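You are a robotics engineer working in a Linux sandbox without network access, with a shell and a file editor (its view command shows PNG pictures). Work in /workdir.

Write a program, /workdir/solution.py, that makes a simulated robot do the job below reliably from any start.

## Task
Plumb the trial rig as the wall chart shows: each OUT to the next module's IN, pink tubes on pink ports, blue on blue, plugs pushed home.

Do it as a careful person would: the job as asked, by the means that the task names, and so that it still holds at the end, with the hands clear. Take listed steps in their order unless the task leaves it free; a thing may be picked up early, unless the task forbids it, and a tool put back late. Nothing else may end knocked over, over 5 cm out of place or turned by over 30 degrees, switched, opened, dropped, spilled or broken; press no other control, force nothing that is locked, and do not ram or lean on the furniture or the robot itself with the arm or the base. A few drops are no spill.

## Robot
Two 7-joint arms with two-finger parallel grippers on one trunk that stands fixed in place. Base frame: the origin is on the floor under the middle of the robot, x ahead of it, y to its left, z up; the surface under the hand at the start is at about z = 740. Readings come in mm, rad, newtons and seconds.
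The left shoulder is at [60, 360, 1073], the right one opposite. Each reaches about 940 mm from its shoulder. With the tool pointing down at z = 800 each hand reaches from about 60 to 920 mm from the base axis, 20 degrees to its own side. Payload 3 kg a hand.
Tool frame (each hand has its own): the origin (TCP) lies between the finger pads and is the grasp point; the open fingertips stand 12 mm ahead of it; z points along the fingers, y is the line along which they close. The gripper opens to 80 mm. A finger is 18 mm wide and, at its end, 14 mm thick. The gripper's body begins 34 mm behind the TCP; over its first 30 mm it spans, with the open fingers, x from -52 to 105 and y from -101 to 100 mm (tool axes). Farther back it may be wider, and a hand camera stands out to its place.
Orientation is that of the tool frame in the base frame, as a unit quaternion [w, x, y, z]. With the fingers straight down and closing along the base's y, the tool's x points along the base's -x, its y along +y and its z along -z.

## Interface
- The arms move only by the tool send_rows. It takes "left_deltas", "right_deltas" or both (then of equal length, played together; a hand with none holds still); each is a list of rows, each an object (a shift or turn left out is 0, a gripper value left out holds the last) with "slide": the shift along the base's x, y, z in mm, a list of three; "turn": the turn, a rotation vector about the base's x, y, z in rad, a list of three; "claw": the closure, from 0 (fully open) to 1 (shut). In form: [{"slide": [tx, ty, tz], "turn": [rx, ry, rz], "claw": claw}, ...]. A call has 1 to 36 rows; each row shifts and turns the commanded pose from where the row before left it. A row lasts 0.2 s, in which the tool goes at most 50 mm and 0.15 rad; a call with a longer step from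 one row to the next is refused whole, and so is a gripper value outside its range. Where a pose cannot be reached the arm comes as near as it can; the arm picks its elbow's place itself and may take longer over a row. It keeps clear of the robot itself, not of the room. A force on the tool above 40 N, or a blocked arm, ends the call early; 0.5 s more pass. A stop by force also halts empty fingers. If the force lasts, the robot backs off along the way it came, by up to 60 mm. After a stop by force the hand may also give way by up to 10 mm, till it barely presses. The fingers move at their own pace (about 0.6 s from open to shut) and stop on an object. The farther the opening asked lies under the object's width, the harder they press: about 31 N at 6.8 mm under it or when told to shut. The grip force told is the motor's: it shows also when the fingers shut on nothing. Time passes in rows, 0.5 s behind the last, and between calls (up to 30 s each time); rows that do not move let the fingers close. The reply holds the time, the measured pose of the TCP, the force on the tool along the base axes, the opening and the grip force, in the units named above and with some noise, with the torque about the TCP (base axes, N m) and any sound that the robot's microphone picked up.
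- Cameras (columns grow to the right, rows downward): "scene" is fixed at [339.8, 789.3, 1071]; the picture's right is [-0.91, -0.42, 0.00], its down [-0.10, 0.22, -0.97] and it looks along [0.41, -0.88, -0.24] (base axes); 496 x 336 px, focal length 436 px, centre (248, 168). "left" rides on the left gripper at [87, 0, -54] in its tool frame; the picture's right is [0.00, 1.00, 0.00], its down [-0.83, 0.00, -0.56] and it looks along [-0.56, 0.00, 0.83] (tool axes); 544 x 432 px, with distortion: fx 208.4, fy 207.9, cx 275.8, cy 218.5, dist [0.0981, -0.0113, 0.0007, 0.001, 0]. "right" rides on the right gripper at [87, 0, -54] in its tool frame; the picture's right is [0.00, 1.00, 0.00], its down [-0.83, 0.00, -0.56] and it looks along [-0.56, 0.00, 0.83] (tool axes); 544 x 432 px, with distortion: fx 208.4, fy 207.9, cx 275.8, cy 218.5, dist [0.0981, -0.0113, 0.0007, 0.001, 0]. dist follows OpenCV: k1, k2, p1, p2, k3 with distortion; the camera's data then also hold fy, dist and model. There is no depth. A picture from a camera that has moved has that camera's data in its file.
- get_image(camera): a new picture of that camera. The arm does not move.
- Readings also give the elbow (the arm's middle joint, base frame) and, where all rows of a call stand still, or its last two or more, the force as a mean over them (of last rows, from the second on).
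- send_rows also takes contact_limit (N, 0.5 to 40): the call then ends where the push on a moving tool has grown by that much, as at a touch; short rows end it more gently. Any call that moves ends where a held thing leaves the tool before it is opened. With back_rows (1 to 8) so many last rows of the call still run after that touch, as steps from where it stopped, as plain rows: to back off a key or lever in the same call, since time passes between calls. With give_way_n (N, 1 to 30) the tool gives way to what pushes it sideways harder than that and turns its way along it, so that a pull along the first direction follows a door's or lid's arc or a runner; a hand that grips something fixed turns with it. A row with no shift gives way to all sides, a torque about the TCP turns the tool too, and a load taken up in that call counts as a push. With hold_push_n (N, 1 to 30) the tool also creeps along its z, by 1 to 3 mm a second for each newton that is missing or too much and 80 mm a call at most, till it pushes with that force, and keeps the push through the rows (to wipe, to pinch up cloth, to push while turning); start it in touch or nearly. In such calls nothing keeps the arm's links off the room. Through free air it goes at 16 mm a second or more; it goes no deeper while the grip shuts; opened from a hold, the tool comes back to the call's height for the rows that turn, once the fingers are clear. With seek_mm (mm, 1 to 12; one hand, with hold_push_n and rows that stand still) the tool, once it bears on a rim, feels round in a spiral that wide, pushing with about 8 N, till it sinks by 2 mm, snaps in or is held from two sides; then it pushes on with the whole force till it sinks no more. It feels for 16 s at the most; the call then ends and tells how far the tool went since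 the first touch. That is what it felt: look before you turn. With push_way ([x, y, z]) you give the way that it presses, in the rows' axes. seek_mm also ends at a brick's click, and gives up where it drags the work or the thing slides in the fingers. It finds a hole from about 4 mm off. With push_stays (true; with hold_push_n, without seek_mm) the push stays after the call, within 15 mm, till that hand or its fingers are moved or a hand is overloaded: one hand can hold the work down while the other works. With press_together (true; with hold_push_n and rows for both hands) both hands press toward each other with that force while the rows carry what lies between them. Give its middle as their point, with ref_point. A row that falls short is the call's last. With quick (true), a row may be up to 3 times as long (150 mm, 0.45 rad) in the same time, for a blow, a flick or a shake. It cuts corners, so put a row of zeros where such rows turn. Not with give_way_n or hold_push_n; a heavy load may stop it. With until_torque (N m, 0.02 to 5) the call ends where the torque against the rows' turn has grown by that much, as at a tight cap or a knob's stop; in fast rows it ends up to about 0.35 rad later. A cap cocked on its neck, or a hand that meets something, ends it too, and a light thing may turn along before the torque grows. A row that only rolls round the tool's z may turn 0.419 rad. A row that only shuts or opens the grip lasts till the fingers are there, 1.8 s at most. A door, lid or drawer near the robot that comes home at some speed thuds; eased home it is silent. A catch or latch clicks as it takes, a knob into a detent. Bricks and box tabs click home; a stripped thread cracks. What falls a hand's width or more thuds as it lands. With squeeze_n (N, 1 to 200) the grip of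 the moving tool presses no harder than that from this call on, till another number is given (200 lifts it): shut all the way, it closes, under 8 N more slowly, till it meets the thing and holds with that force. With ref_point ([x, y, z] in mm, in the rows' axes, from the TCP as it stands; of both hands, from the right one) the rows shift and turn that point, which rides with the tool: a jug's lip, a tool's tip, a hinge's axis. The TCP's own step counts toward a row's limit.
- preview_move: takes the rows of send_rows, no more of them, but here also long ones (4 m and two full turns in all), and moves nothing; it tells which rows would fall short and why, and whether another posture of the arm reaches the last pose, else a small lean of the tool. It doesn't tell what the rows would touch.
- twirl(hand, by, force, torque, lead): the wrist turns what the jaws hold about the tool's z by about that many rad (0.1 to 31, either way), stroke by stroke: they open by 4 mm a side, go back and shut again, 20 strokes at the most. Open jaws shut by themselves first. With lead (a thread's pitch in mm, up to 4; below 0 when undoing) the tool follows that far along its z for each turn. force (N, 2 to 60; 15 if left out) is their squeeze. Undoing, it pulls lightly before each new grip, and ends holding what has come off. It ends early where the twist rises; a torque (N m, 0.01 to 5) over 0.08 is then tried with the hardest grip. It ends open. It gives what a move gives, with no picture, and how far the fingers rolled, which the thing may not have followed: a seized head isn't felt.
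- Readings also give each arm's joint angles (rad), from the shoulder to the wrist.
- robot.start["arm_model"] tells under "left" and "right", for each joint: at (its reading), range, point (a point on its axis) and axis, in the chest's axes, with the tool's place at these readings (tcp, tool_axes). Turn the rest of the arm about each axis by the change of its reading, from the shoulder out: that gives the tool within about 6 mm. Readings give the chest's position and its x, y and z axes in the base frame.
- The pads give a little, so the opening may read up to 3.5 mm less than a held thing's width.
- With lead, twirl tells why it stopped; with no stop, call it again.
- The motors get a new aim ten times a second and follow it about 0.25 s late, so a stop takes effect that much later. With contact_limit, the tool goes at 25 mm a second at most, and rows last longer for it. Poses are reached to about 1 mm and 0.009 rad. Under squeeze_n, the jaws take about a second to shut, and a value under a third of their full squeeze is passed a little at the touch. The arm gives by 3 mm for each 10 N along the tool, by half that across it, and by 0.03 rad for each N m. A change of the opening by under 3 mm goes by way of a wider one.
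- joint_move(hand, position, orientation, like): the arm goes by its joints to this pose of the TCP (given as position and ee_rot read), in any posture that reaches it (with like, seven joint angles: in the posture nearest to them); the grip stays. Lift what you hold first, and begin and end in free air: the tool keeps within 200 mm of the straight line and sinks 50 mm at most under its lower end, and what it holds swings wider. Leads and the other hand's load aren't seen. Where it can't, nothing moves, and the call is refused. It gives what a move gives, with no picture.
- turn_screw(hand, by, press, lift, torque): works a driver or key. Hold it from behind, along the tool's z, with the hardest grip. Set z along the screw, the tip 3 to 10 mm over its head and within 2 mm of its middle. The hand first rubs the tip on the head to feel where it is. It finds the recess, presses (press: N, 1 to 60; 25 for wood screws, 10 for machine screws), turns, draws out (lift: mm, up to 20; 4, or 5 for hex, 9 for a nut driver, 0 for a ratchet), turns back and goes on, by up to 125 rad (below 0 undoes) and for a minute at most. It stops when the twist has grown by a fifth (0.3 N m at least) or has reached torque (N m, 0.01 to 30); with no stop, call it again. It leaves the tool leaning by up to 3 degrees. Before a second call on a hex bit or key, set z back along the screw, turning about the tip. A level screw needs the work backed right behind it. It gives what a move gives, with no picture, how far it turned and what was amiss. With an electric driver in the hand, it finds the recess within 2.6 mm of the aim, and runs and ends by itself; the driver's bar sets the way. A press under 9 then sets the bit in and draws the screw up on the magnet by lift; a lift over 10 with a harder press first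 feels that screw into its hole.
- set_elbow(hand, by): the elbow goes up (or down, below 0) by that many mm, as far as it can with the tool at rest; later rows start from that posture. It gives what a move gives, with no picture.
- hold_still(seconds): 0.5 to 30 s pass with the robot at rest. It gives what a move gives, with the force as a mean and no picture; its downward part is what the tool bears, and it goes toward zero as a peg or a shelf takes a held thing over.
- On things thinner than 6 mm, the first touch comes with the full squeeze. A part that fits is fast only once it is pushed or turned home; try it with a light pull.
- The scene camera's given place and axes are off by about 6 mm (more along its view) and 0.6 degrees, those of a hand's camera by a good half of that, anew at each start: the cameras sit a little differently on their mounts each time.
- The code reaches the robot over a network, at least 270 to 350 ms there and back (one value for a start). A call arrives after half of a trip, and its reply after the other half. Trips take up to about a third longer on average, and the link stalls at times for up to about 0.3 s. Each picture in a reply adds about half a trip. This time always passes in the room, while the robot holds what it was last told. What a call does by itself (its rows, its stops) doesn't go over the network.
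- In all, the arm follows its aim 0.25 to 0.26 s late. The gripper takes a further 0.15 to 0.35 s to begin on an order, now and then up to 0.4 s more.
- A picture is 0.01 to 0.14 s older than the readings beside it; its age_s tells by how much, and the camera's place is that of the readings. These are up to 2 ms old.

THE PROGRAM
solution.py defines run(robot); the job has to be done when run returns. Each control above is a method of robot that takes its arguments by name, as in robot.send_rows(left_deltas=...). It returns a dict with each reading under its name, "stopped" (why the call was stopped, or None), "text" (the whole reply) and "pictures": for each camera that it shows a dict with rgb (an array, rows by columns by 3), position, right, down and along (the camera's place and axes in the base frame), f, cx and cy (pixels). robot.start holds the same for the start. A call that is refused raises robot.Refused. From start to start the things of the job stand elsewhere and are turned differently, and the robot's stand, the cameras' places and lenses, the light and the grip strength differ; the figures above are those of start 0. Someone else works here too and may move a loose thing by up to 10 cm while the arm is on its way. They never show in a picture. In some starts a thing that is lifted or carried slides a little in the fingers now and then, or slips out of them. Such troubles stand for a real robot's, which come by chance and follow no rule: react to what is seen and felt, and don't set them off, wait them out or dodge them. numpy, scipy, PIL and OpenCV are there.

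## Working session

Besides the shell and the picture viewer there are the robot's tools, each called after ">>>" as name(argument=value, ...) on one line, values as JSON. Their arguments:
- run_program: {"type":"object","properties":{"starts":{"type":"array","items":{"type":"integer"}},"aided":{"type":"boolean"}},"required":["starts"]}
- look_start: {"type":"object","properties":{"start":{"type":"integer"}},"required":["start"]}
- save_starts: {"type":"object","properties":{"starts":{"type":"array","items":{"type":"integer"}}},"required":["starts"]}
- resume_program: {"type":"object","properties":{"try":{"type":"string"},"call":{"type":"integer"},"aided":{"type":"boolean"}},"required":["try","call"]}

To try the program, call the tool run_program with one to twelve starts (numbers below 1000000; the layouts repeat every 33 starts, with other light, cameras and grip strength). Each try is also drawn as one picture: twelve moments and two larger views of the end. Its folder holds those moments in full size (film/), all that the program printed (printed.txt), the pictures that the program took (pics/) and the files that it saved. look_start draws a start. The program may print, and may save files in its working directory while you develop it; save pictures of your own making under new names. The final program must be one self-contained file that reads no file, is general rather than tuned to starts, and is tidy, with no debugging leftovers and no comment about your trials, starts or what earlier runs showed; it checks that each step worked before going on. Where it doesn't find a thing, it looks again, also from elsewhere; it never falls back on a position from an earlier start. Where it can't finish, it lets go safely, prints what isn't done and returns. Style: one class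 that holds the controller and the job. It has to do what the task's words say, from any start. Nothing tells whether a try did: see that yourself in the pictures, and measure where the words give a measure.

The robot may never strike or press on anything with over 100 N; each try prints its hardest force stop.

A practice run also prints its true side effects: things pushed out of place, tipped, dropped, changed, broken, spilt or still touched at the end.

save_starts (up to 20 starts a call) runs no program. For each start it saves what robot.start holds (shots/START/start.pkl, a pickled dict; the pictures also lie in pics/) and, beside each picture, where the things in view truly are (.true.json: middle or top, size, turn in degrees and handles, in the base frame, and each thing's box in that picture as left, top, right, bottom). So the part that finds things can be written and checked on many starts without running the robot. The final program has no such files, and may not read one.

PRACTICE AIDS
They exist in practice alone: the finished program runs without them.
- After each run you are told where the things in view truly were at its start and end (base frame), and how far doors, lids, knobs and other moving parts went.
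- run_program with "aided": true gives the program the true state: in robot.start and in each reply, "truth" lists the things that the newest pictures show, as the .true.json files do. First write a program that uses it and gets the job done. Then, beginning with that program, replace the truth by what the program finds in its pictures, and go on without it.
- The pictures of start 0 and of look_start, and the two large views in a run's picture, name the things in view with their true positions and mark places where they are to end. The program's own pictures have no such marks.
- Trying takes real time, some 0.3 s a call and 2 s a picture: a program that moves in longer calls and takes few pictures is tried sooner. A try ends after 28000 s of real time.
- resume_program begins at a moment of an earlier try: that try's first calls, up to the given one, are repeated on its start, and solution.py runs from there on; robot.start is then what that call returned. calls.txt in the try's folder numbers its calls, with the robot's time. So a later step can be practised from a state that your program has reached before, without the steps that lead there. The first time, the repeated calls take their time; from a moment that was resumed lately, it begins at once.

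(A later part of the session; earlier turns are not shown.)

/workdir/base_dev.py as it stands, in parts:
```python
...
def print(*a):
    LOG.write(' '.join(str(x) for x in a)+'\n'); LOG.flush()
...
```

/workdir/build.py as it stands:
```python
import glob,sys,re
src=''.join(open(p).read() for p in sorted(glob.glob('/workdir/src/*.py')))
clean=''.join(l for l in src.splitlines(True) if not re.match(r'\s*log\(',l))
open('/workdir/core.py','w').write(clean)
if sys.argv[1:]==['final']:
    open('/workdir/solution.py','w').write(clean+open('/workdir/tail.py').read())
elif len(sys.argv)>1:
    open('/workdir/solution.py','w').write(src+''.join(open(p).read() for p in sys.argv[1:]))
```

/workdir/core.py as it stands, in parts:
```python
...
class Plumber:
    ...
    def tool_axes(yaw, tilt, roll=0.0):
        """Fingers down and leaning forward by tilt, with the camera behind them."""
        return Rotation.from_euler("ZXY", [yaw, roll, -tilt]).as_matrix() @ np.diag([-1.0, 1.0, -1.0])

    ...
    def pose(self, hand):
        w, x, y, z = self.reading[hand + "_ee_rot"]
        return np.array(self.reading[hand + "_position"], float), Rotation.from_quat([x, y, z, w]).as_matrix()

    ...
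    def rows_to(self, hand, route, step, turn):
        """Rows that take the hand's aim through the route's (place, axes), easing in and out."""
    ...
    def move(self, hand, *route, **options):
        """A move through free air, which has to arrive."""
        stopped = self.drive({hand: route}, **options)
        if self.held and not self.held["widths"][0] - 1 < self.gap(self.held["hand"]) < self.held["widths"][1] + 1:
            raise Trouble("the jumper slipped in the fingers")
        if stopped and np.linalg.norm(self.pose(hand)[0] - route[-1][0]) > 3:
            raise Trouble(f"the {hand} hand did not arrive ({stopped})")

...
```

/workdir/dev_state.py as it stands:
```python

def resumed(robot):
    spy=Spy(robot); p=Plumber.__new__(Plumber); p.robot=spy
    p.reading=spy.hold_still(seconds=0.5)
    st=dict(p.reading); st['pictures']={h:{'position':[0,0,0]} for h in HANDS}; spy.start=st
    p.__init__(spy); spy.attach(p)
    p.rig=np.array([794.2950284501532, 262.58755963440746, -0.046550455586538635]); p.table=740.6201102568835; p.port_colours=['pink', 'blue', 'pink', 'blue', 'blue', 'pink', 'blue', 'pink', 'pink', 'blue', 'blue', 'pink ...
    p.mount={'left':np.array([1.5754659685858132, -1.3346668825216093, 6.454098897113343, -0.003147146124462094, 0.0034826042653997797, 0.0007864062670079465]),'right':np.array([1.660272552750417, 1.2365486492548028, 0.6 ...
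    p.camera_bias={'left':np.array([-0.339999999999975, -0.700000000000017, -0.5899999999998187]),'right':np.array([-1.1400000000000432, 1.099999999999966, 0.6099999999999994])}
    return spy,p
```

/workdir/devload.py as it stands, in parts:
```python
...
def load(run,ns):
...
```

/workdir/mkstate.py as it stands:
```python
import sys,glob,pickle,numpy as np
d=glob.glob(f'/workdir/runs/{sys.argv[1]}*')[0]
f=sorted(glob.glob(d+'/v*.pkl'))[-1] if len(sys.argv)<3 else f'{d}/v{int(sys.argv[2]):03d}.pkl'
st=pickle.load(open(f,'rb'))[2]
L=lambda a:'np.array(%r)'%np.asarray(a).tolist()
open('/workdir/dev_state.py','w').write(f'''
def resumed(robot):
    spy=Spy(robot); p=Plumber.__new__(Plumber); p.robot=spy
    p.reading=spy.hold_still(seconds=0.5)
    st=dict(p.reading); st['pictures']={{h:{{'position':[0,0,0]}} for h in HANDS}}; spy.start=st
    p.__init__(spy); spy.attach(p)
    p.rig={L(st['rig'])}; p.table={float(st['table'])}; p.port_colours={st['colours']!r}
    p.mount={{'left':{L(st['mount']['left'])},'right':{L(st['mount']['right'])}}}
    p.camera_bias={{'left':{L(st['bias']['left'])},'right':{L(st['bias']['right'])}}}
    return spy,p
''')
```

```bash
cd /workdir && python3 - <<'E'
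import pickle,numpy as np,glob
np.set_printoptions(precision=2,suppress=True,linewidth=200)
for d in sorted(glob.glob('runs/015_start*')):
    out=[]
    for h in('left','right'):
        J=np.array([pickle.load(open(f,'rb'))[2]['reading'][h+'_joint angles'] for f in sorted(glob.glob(d+'/v*.pkl'))])
        out.append('%s j1 %.1f..%.1f j2 %.1f..%.1f j3 %.1f..%.1f j7 %.1f..%.1f'%(h[0],*[x for k in (0,1,2,6) for x in (J[:,k].min(),J[:,k].max())]))
    print(d[-7:],*out)
for f in sorted(glob.glob('runs/015_start11/v*.pkl'))[::3]:
    c,_,st,_=pickle.load(open(f,'rb'));r=st['reading'];print(f[-7:-4],np.round(r['right_position']),np.array(r['right_joint angles']),np.round(r['right_elbow']))
E
```

```text
start10 l j1 -0.3..0.5 j2 -0.4..0.9 j3 -0.3..0.4 j7 -0.3..1.4 r j1 -0.4..0.8 j2 -0.4..0.8 j3 -0.5..0.5 j7 -0.4..1.5
start11 l j1 -0.6..0.6 j2 -0.4..0.8 j3 -0.2..0.6 j7 -0.8..1.4 r j1 -0.0..2.8 j2 -1.4..1.0 j3 -2.2..0.3 j7 -0.2..1.6
start12 l j1 0.0..1.0 j2 -0.6..0.9 j3 -0.8..0.3 j7 -0.2..1.2 r j1 -0.4..0.7 j2 -0.4..0.9 j3 -0.3..0.4 j7 -0.4..1.5
start13 l j1 -0.1..0.8 j2 -0.4..1.0 j3 -0.4..0.5 j7 -1.2..1.3 r j1 -0.1..1.0 j2 -0.5..0.9 j3 -0.7..0.4 j7 -0.3..1.9
start14 l j1 -0.1..0.8 j2 -0.5..0.9 j3 -0.7..0.3 j7 -0.3..1.4 r j1 -0.4..0.8 j2 -0.5..0.9 j3 -0.5..0.3 j7 -0.4..1.8
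_start3 l j1 -0.1..0.9 j2 -0.5..0.9 j3 -0.7..0.3 j7 -0.3..1.2 r j1 -0.2..0.6 j2 -0.4..0.9 j3 -0.2..0.3 j7 -0.4..1.5
_start4 l j1 -0.3..0.6 j2 -0.4..0.9 j3 -0.3..0.5 j7 -0.4..1.4 r j1 -0.1..0.8 j2 -0.5..0.9 j3 -0.5..0.3 j7 -0.3..1.6
_start5 l j1 -0.1..0.6 j2 -0.5..0.9 j3 -0.5..0.3 j7 -0.4..1.4 r j1 -0.1..0.9 j2 -0.5..0.9 j3 -0.6..0.4 j7 -0.3..1.6
_start6 l j1 -0.1..0.9 j2 -0.6..0.9 j3 -0.8..0.3 j7 -0.3..1.3 r j1 -0.4..0.7 j2 -0.4..0.9 j3 -0.2..0.6 j7 -0.4..1.6
_start7 l j1 -0.2..0.5 j2 -0.4..0.9 j3 -0.4..0.5 j7 -0.5..1.6 r j1 -0.1..0.8 j2 -0.4..0.9 j3 -0.5..0.4 j7 -0.3..1.6
_start8 l j1 -0.3..0.7 j2 -0.4..0.9 j3 -0.4..0.4 j7 -0.7..1.3 r j1 -0.1..0.9 j2 -0.5..0.8 j3 -0.6..0.3 j7 -0.3..1.4
_start9 l j1 -0.1..0.8 j2 -0.5..0.8 j3 -0.5..0.4 j7 -0.4..1.3 r j1 -0.2..0.7 j2 -0.4..0.8 j3 -0.4..0.4 j7 -0.3..1.6
002 [ 692. -160.  984.] [ 0.25  0.38  0.07  1.8  -0.08  0.87  0.36] [ 247. -311. 1335.]
006 [665. -51. 890.] [ 0.33  0.55  0.16  1.82 -0.16  0.62  0.19] [ 279. -273. 1300.]
011 [ 656. -110.  854.] [ 0.6   0.53 -0.21  2.06 -0.46  0.25  1.01] [ 258. -246. 1309.]
015 [ 705. -117.  908.] [ 0.26  0.66  0.12  1.53 -0.03  1.05  0.53] [ 308. -283. 1274.]
020 [405. -70. 956.] [ 0.41 -0.09  0.27  2.48  0.13  0.82  0.74] [  98. -317. 1395.]
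034 [ 636. -109.  961.] [ 0.34  0.38  0.07  1.84 -0.    0.97  0.57] [ 244. -292. 1337.]
038 [405. -70. 958.] [ 0.47 -0.09  0.21  2.48  0.12  0.82  0.75] [ 100. -324. 1396.]
056 [ 429. -500. 1021.] [ 0.04 -0.44 -0.4   2.63 -0.21  0.93 -0.2 ] [  -4. -393. 1390.]
071 [ 635. -107.  961.] [0.41 0.38 0.   1.84 0.03 0.97 0.55] [ 239. -282. 1340.]
075 [405. -71. 959.] [ 0.54 -0.09  0.14  2.48  0.11  0.82  0.76] [  98. -325. 1394.]
089 [ 634. -108.  962.] [ 0.48  0.37 -0.08  1.85  0.07  0.96  0.53] [ 234. -278. 1338.]
095 [ 427. -498. 1021.] [ 0.22 -0.49 -0.57  2.63 -0.32  0.96 -0.11] [ -14. -423. 1388.]
112 [ 426. -499. 1021.] [ 0.21 -0.49 -0.57  2.63 -0.32  0.96 -0.11] [ -14. -419. 1386.]
126 [ 631. -106.  962.] [ 0.61  0.37 -0.21  1.86  0.12  0.96  0.5 ] [ 227. -265. 1338.]
132 [ 427. -498. 1022.] [ 0.29 -0.51 -0.64  2.62 -0.37  0.98 -0.07] [ -17. -432. 1383.]
145 [402. -68. 959.] [ 0.88 -0.1  -0.19  2.48  0.07  0.82  0.81] [ 103. -330. 1395.]
157 [ 427. -497. 1022.] [ 0.4  -0.56 -0.74  2.62 -0.44  0.99 -0.01] [ -25. -460. 1372.]
172 [ 427. -497. 1022.] [ 0.4  -0.56 -0.74  2.62 -0.44  0.99 -0.01] [ -25. -460. 1372.]
182 [402. -68. 959.] [ 0.99 -0.1  -0.31  2.49  0.06  0.81  0.81] [ 105. -335. 1394.]
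194 [ 427. -496. 1021.] [ 0.5  -0.61 -0.83  2.61 -0.51  1.03  0.05] [ -26. -477. 1366.]
209 [ 427. -496. 1021.] [ 0.5  -0.61 -0.83  2.61 -0.51  1.02  0.05] [ -26. -477. 1366.]
219 [401. -67. 958.] [ 1.14 -0.1  -0.45  2.49  0.03  0.81  0.83] [ 110. -336. 1396.]
233 [ 634. -109.  962.] [ 0.91  0.43 -0.56  1.84  0.3   0.99  0.38] [ 209. -235. 1332.]
237 [406. -71. 958.] [ 1.17 -0.1  -0.49  2.48  0.03  0.81  0.83] [ 109. -339. 1397.]
251 [ 634. -110.  961.] [ 0.91  0.42 -0.56  1.85  0.29  0.98  0.39] [ 211. -234. 1335.]
257 [ 429. -500. 1021.] [ 0.59 -0.66 -0.92  2.6  -0.59  1.06  0.1 ] [ -33. -501. 1355.]
270 [403. -71. 960.] [ 1.31 -0.12 -0.63  2.49  0.    0.81  0.85] [ 113. -344. 1397.]
284 [ 635. -110.  961.] [ 1.19  0.55 -0.89  1.83  0.51  1.05  0.25] [ 198. -188. 1316.]
288 [403. -71. 958.] [ 1.73 -0.19 -1.05  2.49 -0.13  0.81  0.94] [ 137. -368. 1392.]
302 [ 635. -109.  961.] [ 1.21  0.57 -0.93  1.82  0.54  1.06  0.23] [ 196. -185. 1309.]
308 [ 469. -195.  795.] [ 0.8   0.35 -0.27  2.66  0.49 -0.07  0.05] [ 201. -243. 1344.]
325 [653. -99. 796.] [ 1.29  1.   -0.89  1.84  0.85  0.65  1.04] [ 201.  -94. 1197.]
339 [ 635. -109.  961.] [ 1.15  0.53 -0.84  1.82  0.48  1.04  0.26] [ 203. -196. 1319.]
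345 [ 432. -500. 1021.] [ 0.81 -0.86 -1.08  2.56 -0.8   1.21  0.27] [ -35. -566. 1311.]
366 [694. -65. 870.] [ 2.79 -1.06 -2.07  1.55 -1.05  1.13  1.12] [ 362. -394. 1189.]
394 [692. -65. 869.] [ 2.8  -1.04 -2.09  1.57 -1.03  1.1   1.13] [ 359. -390. 1194.]
422 [692. -65. 870.] [ 2.79 -1.04 -2.08  1.57 -1.04  1.11  1.13] [ 361. -391. 1196.]
450 [694. -65. 870.] [ 2.79 -1.06 -2.08  1.55 -1.03  1.12  1.12] [ 361. -392. 1195.]
458 [406. -71. 958.] [ 2.15 -0.71 -1.45  2.43 -0.74  1.05  1.39] [ 236. -482. 1321.]
470 [ 634. -108.  963.] [ 2.5  -0.96 -1.79  1.77 -0.94  1.31  1.12] [ 326. -457. 1236.]
474 [405. -69. 958.] [ 2.19 -0.87 -1.45  2.41 -0.88  1.15  1.48] [ 260. -504. 1286.]
488 [ 633. -109.  963.] [ 2.47 -1.07 -1.7   1.77 -1.05  1.39  1.17] [ 330. -473. 1213.]
494 [ 430. -497. 1020.] [ 1.11 -1.42 -1.16  2.51 -1.15  1.68  0.54] [  -8. -667. 1152.]
507 [405. -68. 958.] [ 2.24 -1.14 -1.43  2.38 -1.07  1.35  1.61] [ 299. -530. 1216.]
519 [ 660. -111.  780.] [ 1.06  0.86 -0.63  1.89  0.76  0.44  0.13] [ 241. -136. 1231.]
534 [ 648. -190.  779.] [ 0.93  0.76 -0.57  2.04  0.79  0.34 -0.05] [ 258. -173. 1251.]
544 [405. -71. 957.] [ 1.51 -0.13 -0.84  2.48 -0.03  0.81  0.87] [ 122. -350. 1397.]
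556 [ 656. -148.  778.] [ 0.93  0.78 -0.53  1.97  0.66  0.36  0.11] [ 261. -169. 1246.]
571 [ 643. -226.  780.] [ 0.7   0.67 -0.4   2.12  0.54  0.24  0.05] [ 274. -222. 1277.]
```

```bash
cd /workdir && cp -r src src_v2 && python3 mkstate.py 015_start11 339 && cat > exp5.py <<'E'
def run(robot):
    spy,p=resumed(robot)
    def show(tag,r):
        print(tag,r['right_position'],r['right_joint angles'],r['right_elbow'],'L',r['left_joint angles'],r['t'],r['stopped'],[x[:150] for x in r['text'].split('\n') if not x.startswith(('t:','left_','right_','chest'))])
    show('now',p.reading)
    p.reading=spy.set_elbow(hand='right',by=100); show('elbow',p.reading)
    p.reading=spy.set_elbow(hand='right',by=100); show('elbow',p.reading)
    p.reading=spy.set_elbow(hand='right',by=-40); show('elbow',p.reading)
    r=p.reading
    p.reading=spy.joint_move(hand='right',position=r['right_position'],orientation=r['right_ee_rot'],like=[0.4,0.4,0,1.85,0,1,0.55]); show('joint',p.reading)
    p.aim['right']=p.pose('right')
    p.move('right',(p.aim['right'][0]+[0,0,20],p.aim['right'][1])); show('row',p.reading)
    for y,yaw in ((-67,-1.3),(-67,-1.9),(300,-1.3)):
        aim=dict(p.aim)
        rows=p.rows_to('right',[(np.array([700.,y,870]),p.tool_axes(yaw,0.23)),(np.array([700.,y,755]),p.tool_axes(yaw,0.23))],1000,3)
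        p.aim=aim
        r=robot.preview_move(right_deltas=rows); print({k:v for k,v in r.items() if k!='pictures'})
E
python3 build.py dev_hooks.py dev_state.py exp5.py
```

```text
(no output)
```

>>> resume_program(try="015_start11", call=339)

```text
start 11: the program ran to its end; ended at 792 s after 9 calls; force stops 0; side effects: none; picture: runs/016_start11/film.png
truly, at the start (base frame, mm): pink jumper tube middle [535.0, 324.0, 743.0]; pink luer plug middle [616.0, 328.0, 746.0], turned -101.0 degrees; pink luer plug middle [609.0, 290.0, 746.0], turned -101.0 degrees; blue jumper tube middle [589.0, 234.0, 743.0]; blue luer plug middle [667.0, 257.0, 746.0], turned -87.0 degrees; blue luer plug middle [669.0, 218.0, 746.0], turned -87.0 degrees; pink jumper tube middle [548.0, 156.0, 743.0]; pink luer plug middle [629.0, 155.0, 746.0], turned -104.0 degrees; pink luer plug middle [620.0, 117.0, 746.0], turned -104.0 degrees; blue jumper tube middle [595.0, 86.0, 743.0]; blue luer plug middle [676.0, 102.0, 746.0], turned -93.0 degrees; blue luer plug middle [674.0, 63.0, 746.0], turned -93.0 degrees; pink jumper tube middle [575.0, 9.0, 743.0]; pink luer plug middle [651.0, 33.0, 746.0], turned -86.0 degrees; pink luer plug middle [655.0, 13.0, 746.0], turned -74.0 degrees; blue jumper tube middle [563.0, -70.0, 743.0]
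truly, at the end (base frame, mm): pink jumper tube middle [714.0, 289.0, 773.0]; pink luer plug middle [797.0, 314.0, 785.0], turned -99.0 degrees; pink luer plug middle [784.0, 237.0, 785.0], turned -100.0 degrees; blue jumper tube middle [691.0, 142.0, 773.0]; blue luer plug middle [773.0, 167.0, 785.0], turned -99.0 degrees; blue luer plug middle [760.0, 91.0, 785.0], turned -100.0 degrees; pink jumper tube middle [399.0, -129.0, 743.0]; pink luer plug middle [478.0, -100.0, 746.0], turned -83.0 degrees; pink luer plug middle [478.0, -151.0, 746.0], turned -89.0 degrees; blue jumper tube middle [709.0, 254.0, 774.0]; blue luer plug middle [791.0, 279.0, 785.0], turned -99.0 degrees; blue luer plug middle [778.0, 202.0, 785.0], turned -100.0 degrees; pink jumper tube middle [685.0, 108.0, 775.0]; pink luer plug middle [767.0, 133.0, 785.0], turned -99.0 degrees; pink luer plug middle [754.0, 56.0, 785.0], turned -101.0 degrees; blue jumper tube middle [387.0, 210.0, 743.0]
now [642.9, -115.6, 981.4] [1.023, 0.433, -0.703, 1.838, 0.353, 0.995, 0.337] [206.3, -227.6, 1335.1] L [0.161, 0.403, 0.063, 1.787, -0.007, 0.993, 0.061] 783.0 None []
elbow [642.9, -115.4, 981.5] [0.89, 0.393, -0.552, 1.841, 0.267, 0.976, 0.391] [212.6, -243.3, 1337.3] L [0.161, 0.403, 0.063, 1.789, -0.007, 0.993, 0.061] 784.4 None ['right hand out of reach, approached as far as the arm can: row 1']
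elbow [642.9, -115.5, 981.4] [0.89, 0.393, -0.552, 1.843, 0.267, 0.977, 0.389] [212.6, -243.3, 1337.3] L [0.161, 0.403, 0.063, 1.789, -0.007, 0.993, 0.061] 785.6 None ['right hand out of reach, approached as far as the arm can: row 1']
elbow [642.4, -115.2, 981.2] [1.349, 0.663, -1.131, 1.812, 0.691, 1.119, 0.136] [182.3, -161.6, 1300.4] L [0.161, 0.403, 0.063, 1.789, -0.007, 0.993, 0.061] 787.5 None []
joint [642.8, -115.5, 981.7] [0.443, 0.339, -0.056, 1.848, 0.047, 0.953, 0.532] [228.8, -286.5, 1340.3] L [0.161, 0.403, 0.063, 1.789, -0.007, 0.993, 0.061] 790.2 None []
row [641.9, -114.3, 1001.0] [0.445, 0.316, -0.056, 1.831, 0.044, 0.995, 0.536] [219.0, -288.8, 1346.3] L [0.161, 0.403, 0.063, 1.789, -0.007, 0.993, 0.061] 791.3 None ["right joints allow a turn about the tool's z of: [1.571, -4.363]"]
{'stopped': None, 'text': 'every row is in reach', 'every row is in reach': ''}
{'stopped': None, 'text': 'every row is in reach', 'every row is in reach': ''}
{'stopped': None, 'text': 'right hand would fall short: row 1, 2 (row 1: the arm would meet the other arm; short by 243.0 mm and 0.628 rad; no clear posture reaches the last pose from here)', 'right hand would fall short': 'row 1, 2 (row 1: the arm would meet the other arm; short by 243.0 mm and 0.628 rad; no clear posture reaches the last pose from here)'}
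```

```bash
cd /workdir && for s in 14 13 5; do echo == $s; grep -oE '#[0-9]+ t[0-9]+ [lr] \[4[23][0-9.]+, -?(49|50)[0-9.]+, 10[0-9.]+\]' runs/015_start$s/log.txt | awk '{printf "%s %s %s%s%s  ", $1,$3,$4,$5,$6} END{print ""}'; done; sed -n '/#196 /,/#218 /p' runs/015_start14/log.txt | cut -c1-110 | grep -v img
```

```text
== 14
#22 r [428.8,-500.9,1023.1]  #39 r [428.0,-500.6,1022.3]  #56 r [428.1,-501.4,1024.2]  #71 r [427.1,-501.8,1023.8]  #88 r [427.4,-500.5,1025.2]  #105 r [427.3,-499.4,1025.3]  #142 r [427.0,-499.7,1025.8]  #179 l [430.8,499.6,1018.7]  #196 r [427.1,-498.7,1025.7]  #212 l [430.0,500.3,1019.4]  #264 r [430.1,-499.2,1019.9]  #280 l [430.1,500.5,1020.4]  #302 l [430.6,500.0,1020.3]  #319 l [430.5,499.8,1021.4]  #336 l [431.3,500.8,1020.3]  #373 l [432.3,501.7,1020.7]  #410 r [430.6,-500.6,1020.0]  #427 l [429.3,500.8,1019.6]  #464 l [429.5,501.3,1020.7]  
== 13
#22 r [430.2,-499.8,1020.1]  #39 r [429.2,-499.5,1020.0]  #76 r [430.1,-498.5,1020.0]  #93 r [428.6,-497.8,1020.9]  #130 l [429.9,500.2,1020.9]  #147 r [428.5,-499.5,1019.2]  #184 l [429.5,499.1,1020.9]  #199 l [428.8,499.9,1020.9]  #216 l [430.5,498.9,1020.2]  #233 r [426.9,-498.0,1021.0]  #248 r [427.6,-498.3,1021.9]  #264 l [430.3,500.5,1020.6]  #286 l [430.8,499.8,1019.5]  #323 l [431.9,497.9,1018.7]  #360 l [432.9,496.5,1018.6]  #377 l [433.4,496.3,1018.8]  #394 l [432.5,496.1,1018.4]  #431 l [433.3,495.5,1019.3]  
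== 5
#22 r [430.4,-500.6,1019.7]  #39 r [429.0,-501.1,1020.6]  #56 r [428.6,-500.1,1019.5]  #93 r [426.6,-499.4,1020.9]  #130 r [426.7,-499.6,1021.3]  #167 r [424.3,-500.1,1023.2]  #183 l [429.6,499.8,1018.5]  #211 l [428.2,498.9,1018.1]  #228 l [429.1,498.5,1017.1]  #245 l [429.3,498.7,1018.6]  #282 l [428.3,496.9,1018.5]  #319 l [427.8,496.9,1017.8]  #336 l [427.4,496.3,1018.9]  #373 l [427.3,495.0,1019.6]  
  #196 t450 r [427.1, -498.7, 1025.7] F[0.1, 0.0, 0.3] g79.6 stops so far: 1, the hardest at 40 N
  #197 t453 l [463.0, 26.9, 793.9] F[0.2, 0.1, 0.4] g18.2 stops so far: 1, the hardest at 40 N
   plug (blue a137 o312 h6 yaw-4 p-0 m0.88)  tilt/roll [-13.1  -0. ] gap 18.5
  #199 t456 l [462.3, 28.3, 767.2] F[-0.1, 0.6, 0.0] g18.2 stops so far: 1, the hardest at 40 N
  #200 t458 l [460.2, 28.0, 754.2] F[0.3, -0.4, 0.3] g18.2 stops so far: 1, the hardest at 40 N stopped in row
   touch [ 0.2 -0.2 -0.1]
  #201 t460 l [460.2, 28.0, 754.2] F[0.2, 1.3, 0.8] g11.1 stops so far: 1, the hardest at 40 N
   gap 11.1
  #202 t464 l [459.5, 27.8, 995.2] F[0.6, 0.4, -0.1] g11.1 stops so far: 1, the hardest at 40 N
  #203 t466 l [696.2, -51.5, 985.3] F[-0.8, -0.1, 0.1] g11.1 stops so far: 1, the hardest at 40 N
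  #204 t470 l [707.8, 39.0, 816.2] F[-0.5, 0.0, 0.4] g11.1 stops so far: 1, the hardest at 40 N
  #205 t472 l [703.2, 38.9, 779.8] F[-0.1, -1.4, 0.3] g11.1 stops so far: 1, the hardest at 40 N
   held [-4.4  0.   8.6] -> [-4.3 -0.3  8.4] pitch -0.22 -1.17 0.91 ['true [-3.9 -0.4  8.9] tilt 90']
  #207 t474 l [740.7, 43.5, 793.6] F[-0.3, -0.9, 0.0] g11.0 stops so far: 1, the hardest at 40 N
  #208 t476 l [749.9, 44.4, 792.7] F[0.9, 0.2, -0.1] g11.0 stops so far: 1, the hardest at 40 N
  #209 t479 l [762.7, 44.7, 792.6] F[-1.4, 0.6, 0.4] g11.0 the left tool went since the first touch: [6.3, 0.4
   insert 4 [ 8.6  1.  -1.3] heard: snap
  #210 t481 l [762.7, 44.7, 792.6] F[-0.1, -0.1, -0.4] g18.9 stops so far: 1, the hardest at 40 N
  #211 t483 l [727.5, 40.9, 890.9] F[0.4, 0.9, -0.2] g18.9 stops so far: 1, the hardest at 40 N
  #212 t487 l [430.0, 500.3, 1019.4] F[0.2, -0.5, 0.4] g18.9 stops so far: 1, the hardest at 40 N
  #213 t491 r [733.6, -49.9, 875.6] F[-0.8, 1.2, 0.2] g79.6 stops so far: 1, the hardest at 40 N
  other ['(blue a256 o88 h6 yaw-64 p0 m0.96)']
  #215 t497 r [693.3, -63.2, 803.9] F[-0.1, -0.6, 0.7] g19.7 stops so far: 1, the hardest at 40 N
   plug (blue a256 o88 h6 yaw-63 p-0 m0.92) err [-0.2  0.2  0.8] -0 tilt/roll [-13.    5.1] gap 20.26
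  #217 t500 r [693.4, -62.7, 776.9] F[-0.1, 0.0, 0.3] g19.7 stops so far: 1, the hardest at 40 N
  #218 t504 r [694.9, -64.3, 757.7] F[-0.6, -0.1, 0.2] g19.7 stops so far: 1, the hardest at 40 N
```

```bash
cd /workdir && python3 - <<'E'
import pickle,numpy as np,glob
from scipy.spatial.transform import Rotation as R
np.set_printoptions(precision=0,suppress=True,linewidth=200)
for s in (14,13,5,11):
  for h in('left','right'):
    out=[];last=None
    for f in sorted(glob.glob(f'runs/015_start{s}/v*.pkl')):
        r=pickle.load(open(f,'rb'))[2]['reading'];p=np.array(r[h+'_position'])
        if abs(abs(p[1])-500)<10:
            w,x,y,z=r[h+'_ee_rot'];e=(R.from_quat([x,y,z,w])*R.from_quat([0,1,0,0]).inv()).as_rotvec()*1000
            if last is None or np.abs(e-last).max()>2.5: out.append(str(e.round().astype(int)))
            last=e
    print(s,h,*out)
E
grep -h "stopped in row" runs/015_start14/printed.txt | head -2; python3 - <<'E'
import pickle,glob
seen=set()
for f in sorted(glob.glob('/workdir/runs/015_start14/v*.pkl')):
    t=pickle.load(open(f,'rb'))[2]['reading']['text']
    for l in t.split('\n'):
        if l.startswith('stopped') and l[20:60] not in seen: seen.add(l[20:60]);print(l)
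E
grep -h -o 'stopped in row.*' runs/00[5-9]*/printed.txt runs/01[0-3]*/printed.txt | cut -c17-260 | sort | uniq -c | sort -rn | head -5
```

```text
14 left [-4  0  4] [ 0 -4 -2] [4 0 2] [6 2 6] [4 6 6] [-2  0  6]
14 right [ 0 -2  2] [ 2 -2  8] [ 4 -2  4] [ 4 -2  8] [ 2  0 14] [ 4  4 18] [ 4  2 20] [ 2 -4  4] [-4 -2 -4]
13 left [2 0 4] [-2 -2  2] [ 0  2 -2] [-2 -6  2] [-4 -2  2] [-4 -6  2] [-6 -6 -2] [-4 -4 -6] [-4 -8 -4]
13 right [-2  2 -2] [-4  6 -4] [ 0  8 -4] [-4  6 -8] [4 6 0] [-4  0  2] [-2  2 -4]
5 left [ 6 -4 -4] [ 4  0 -6] [ 8  2 -8] [  6   0 -12] [  8  -4 -18] [ 10  -6 -22]
5 right [-2  4 -2] [-2  6 -6] [-4 12 -8]
11 left [-2  4  0] [ 0  6 -4] [-2  8 -2] [ 0 12 -4] [-2  0  0] [-2 -4  0] [ 0 -4 -4] [-4 -2 -2]
11 right [-4  0  0] [-8  2 -2] [ 0 -6 -4] [ 0 -4 -4] [ 2  6 -4] [0 2 4] [-4  0  6] [-4  6  0] [ 0  8 -4] [-4  2 -4]
```

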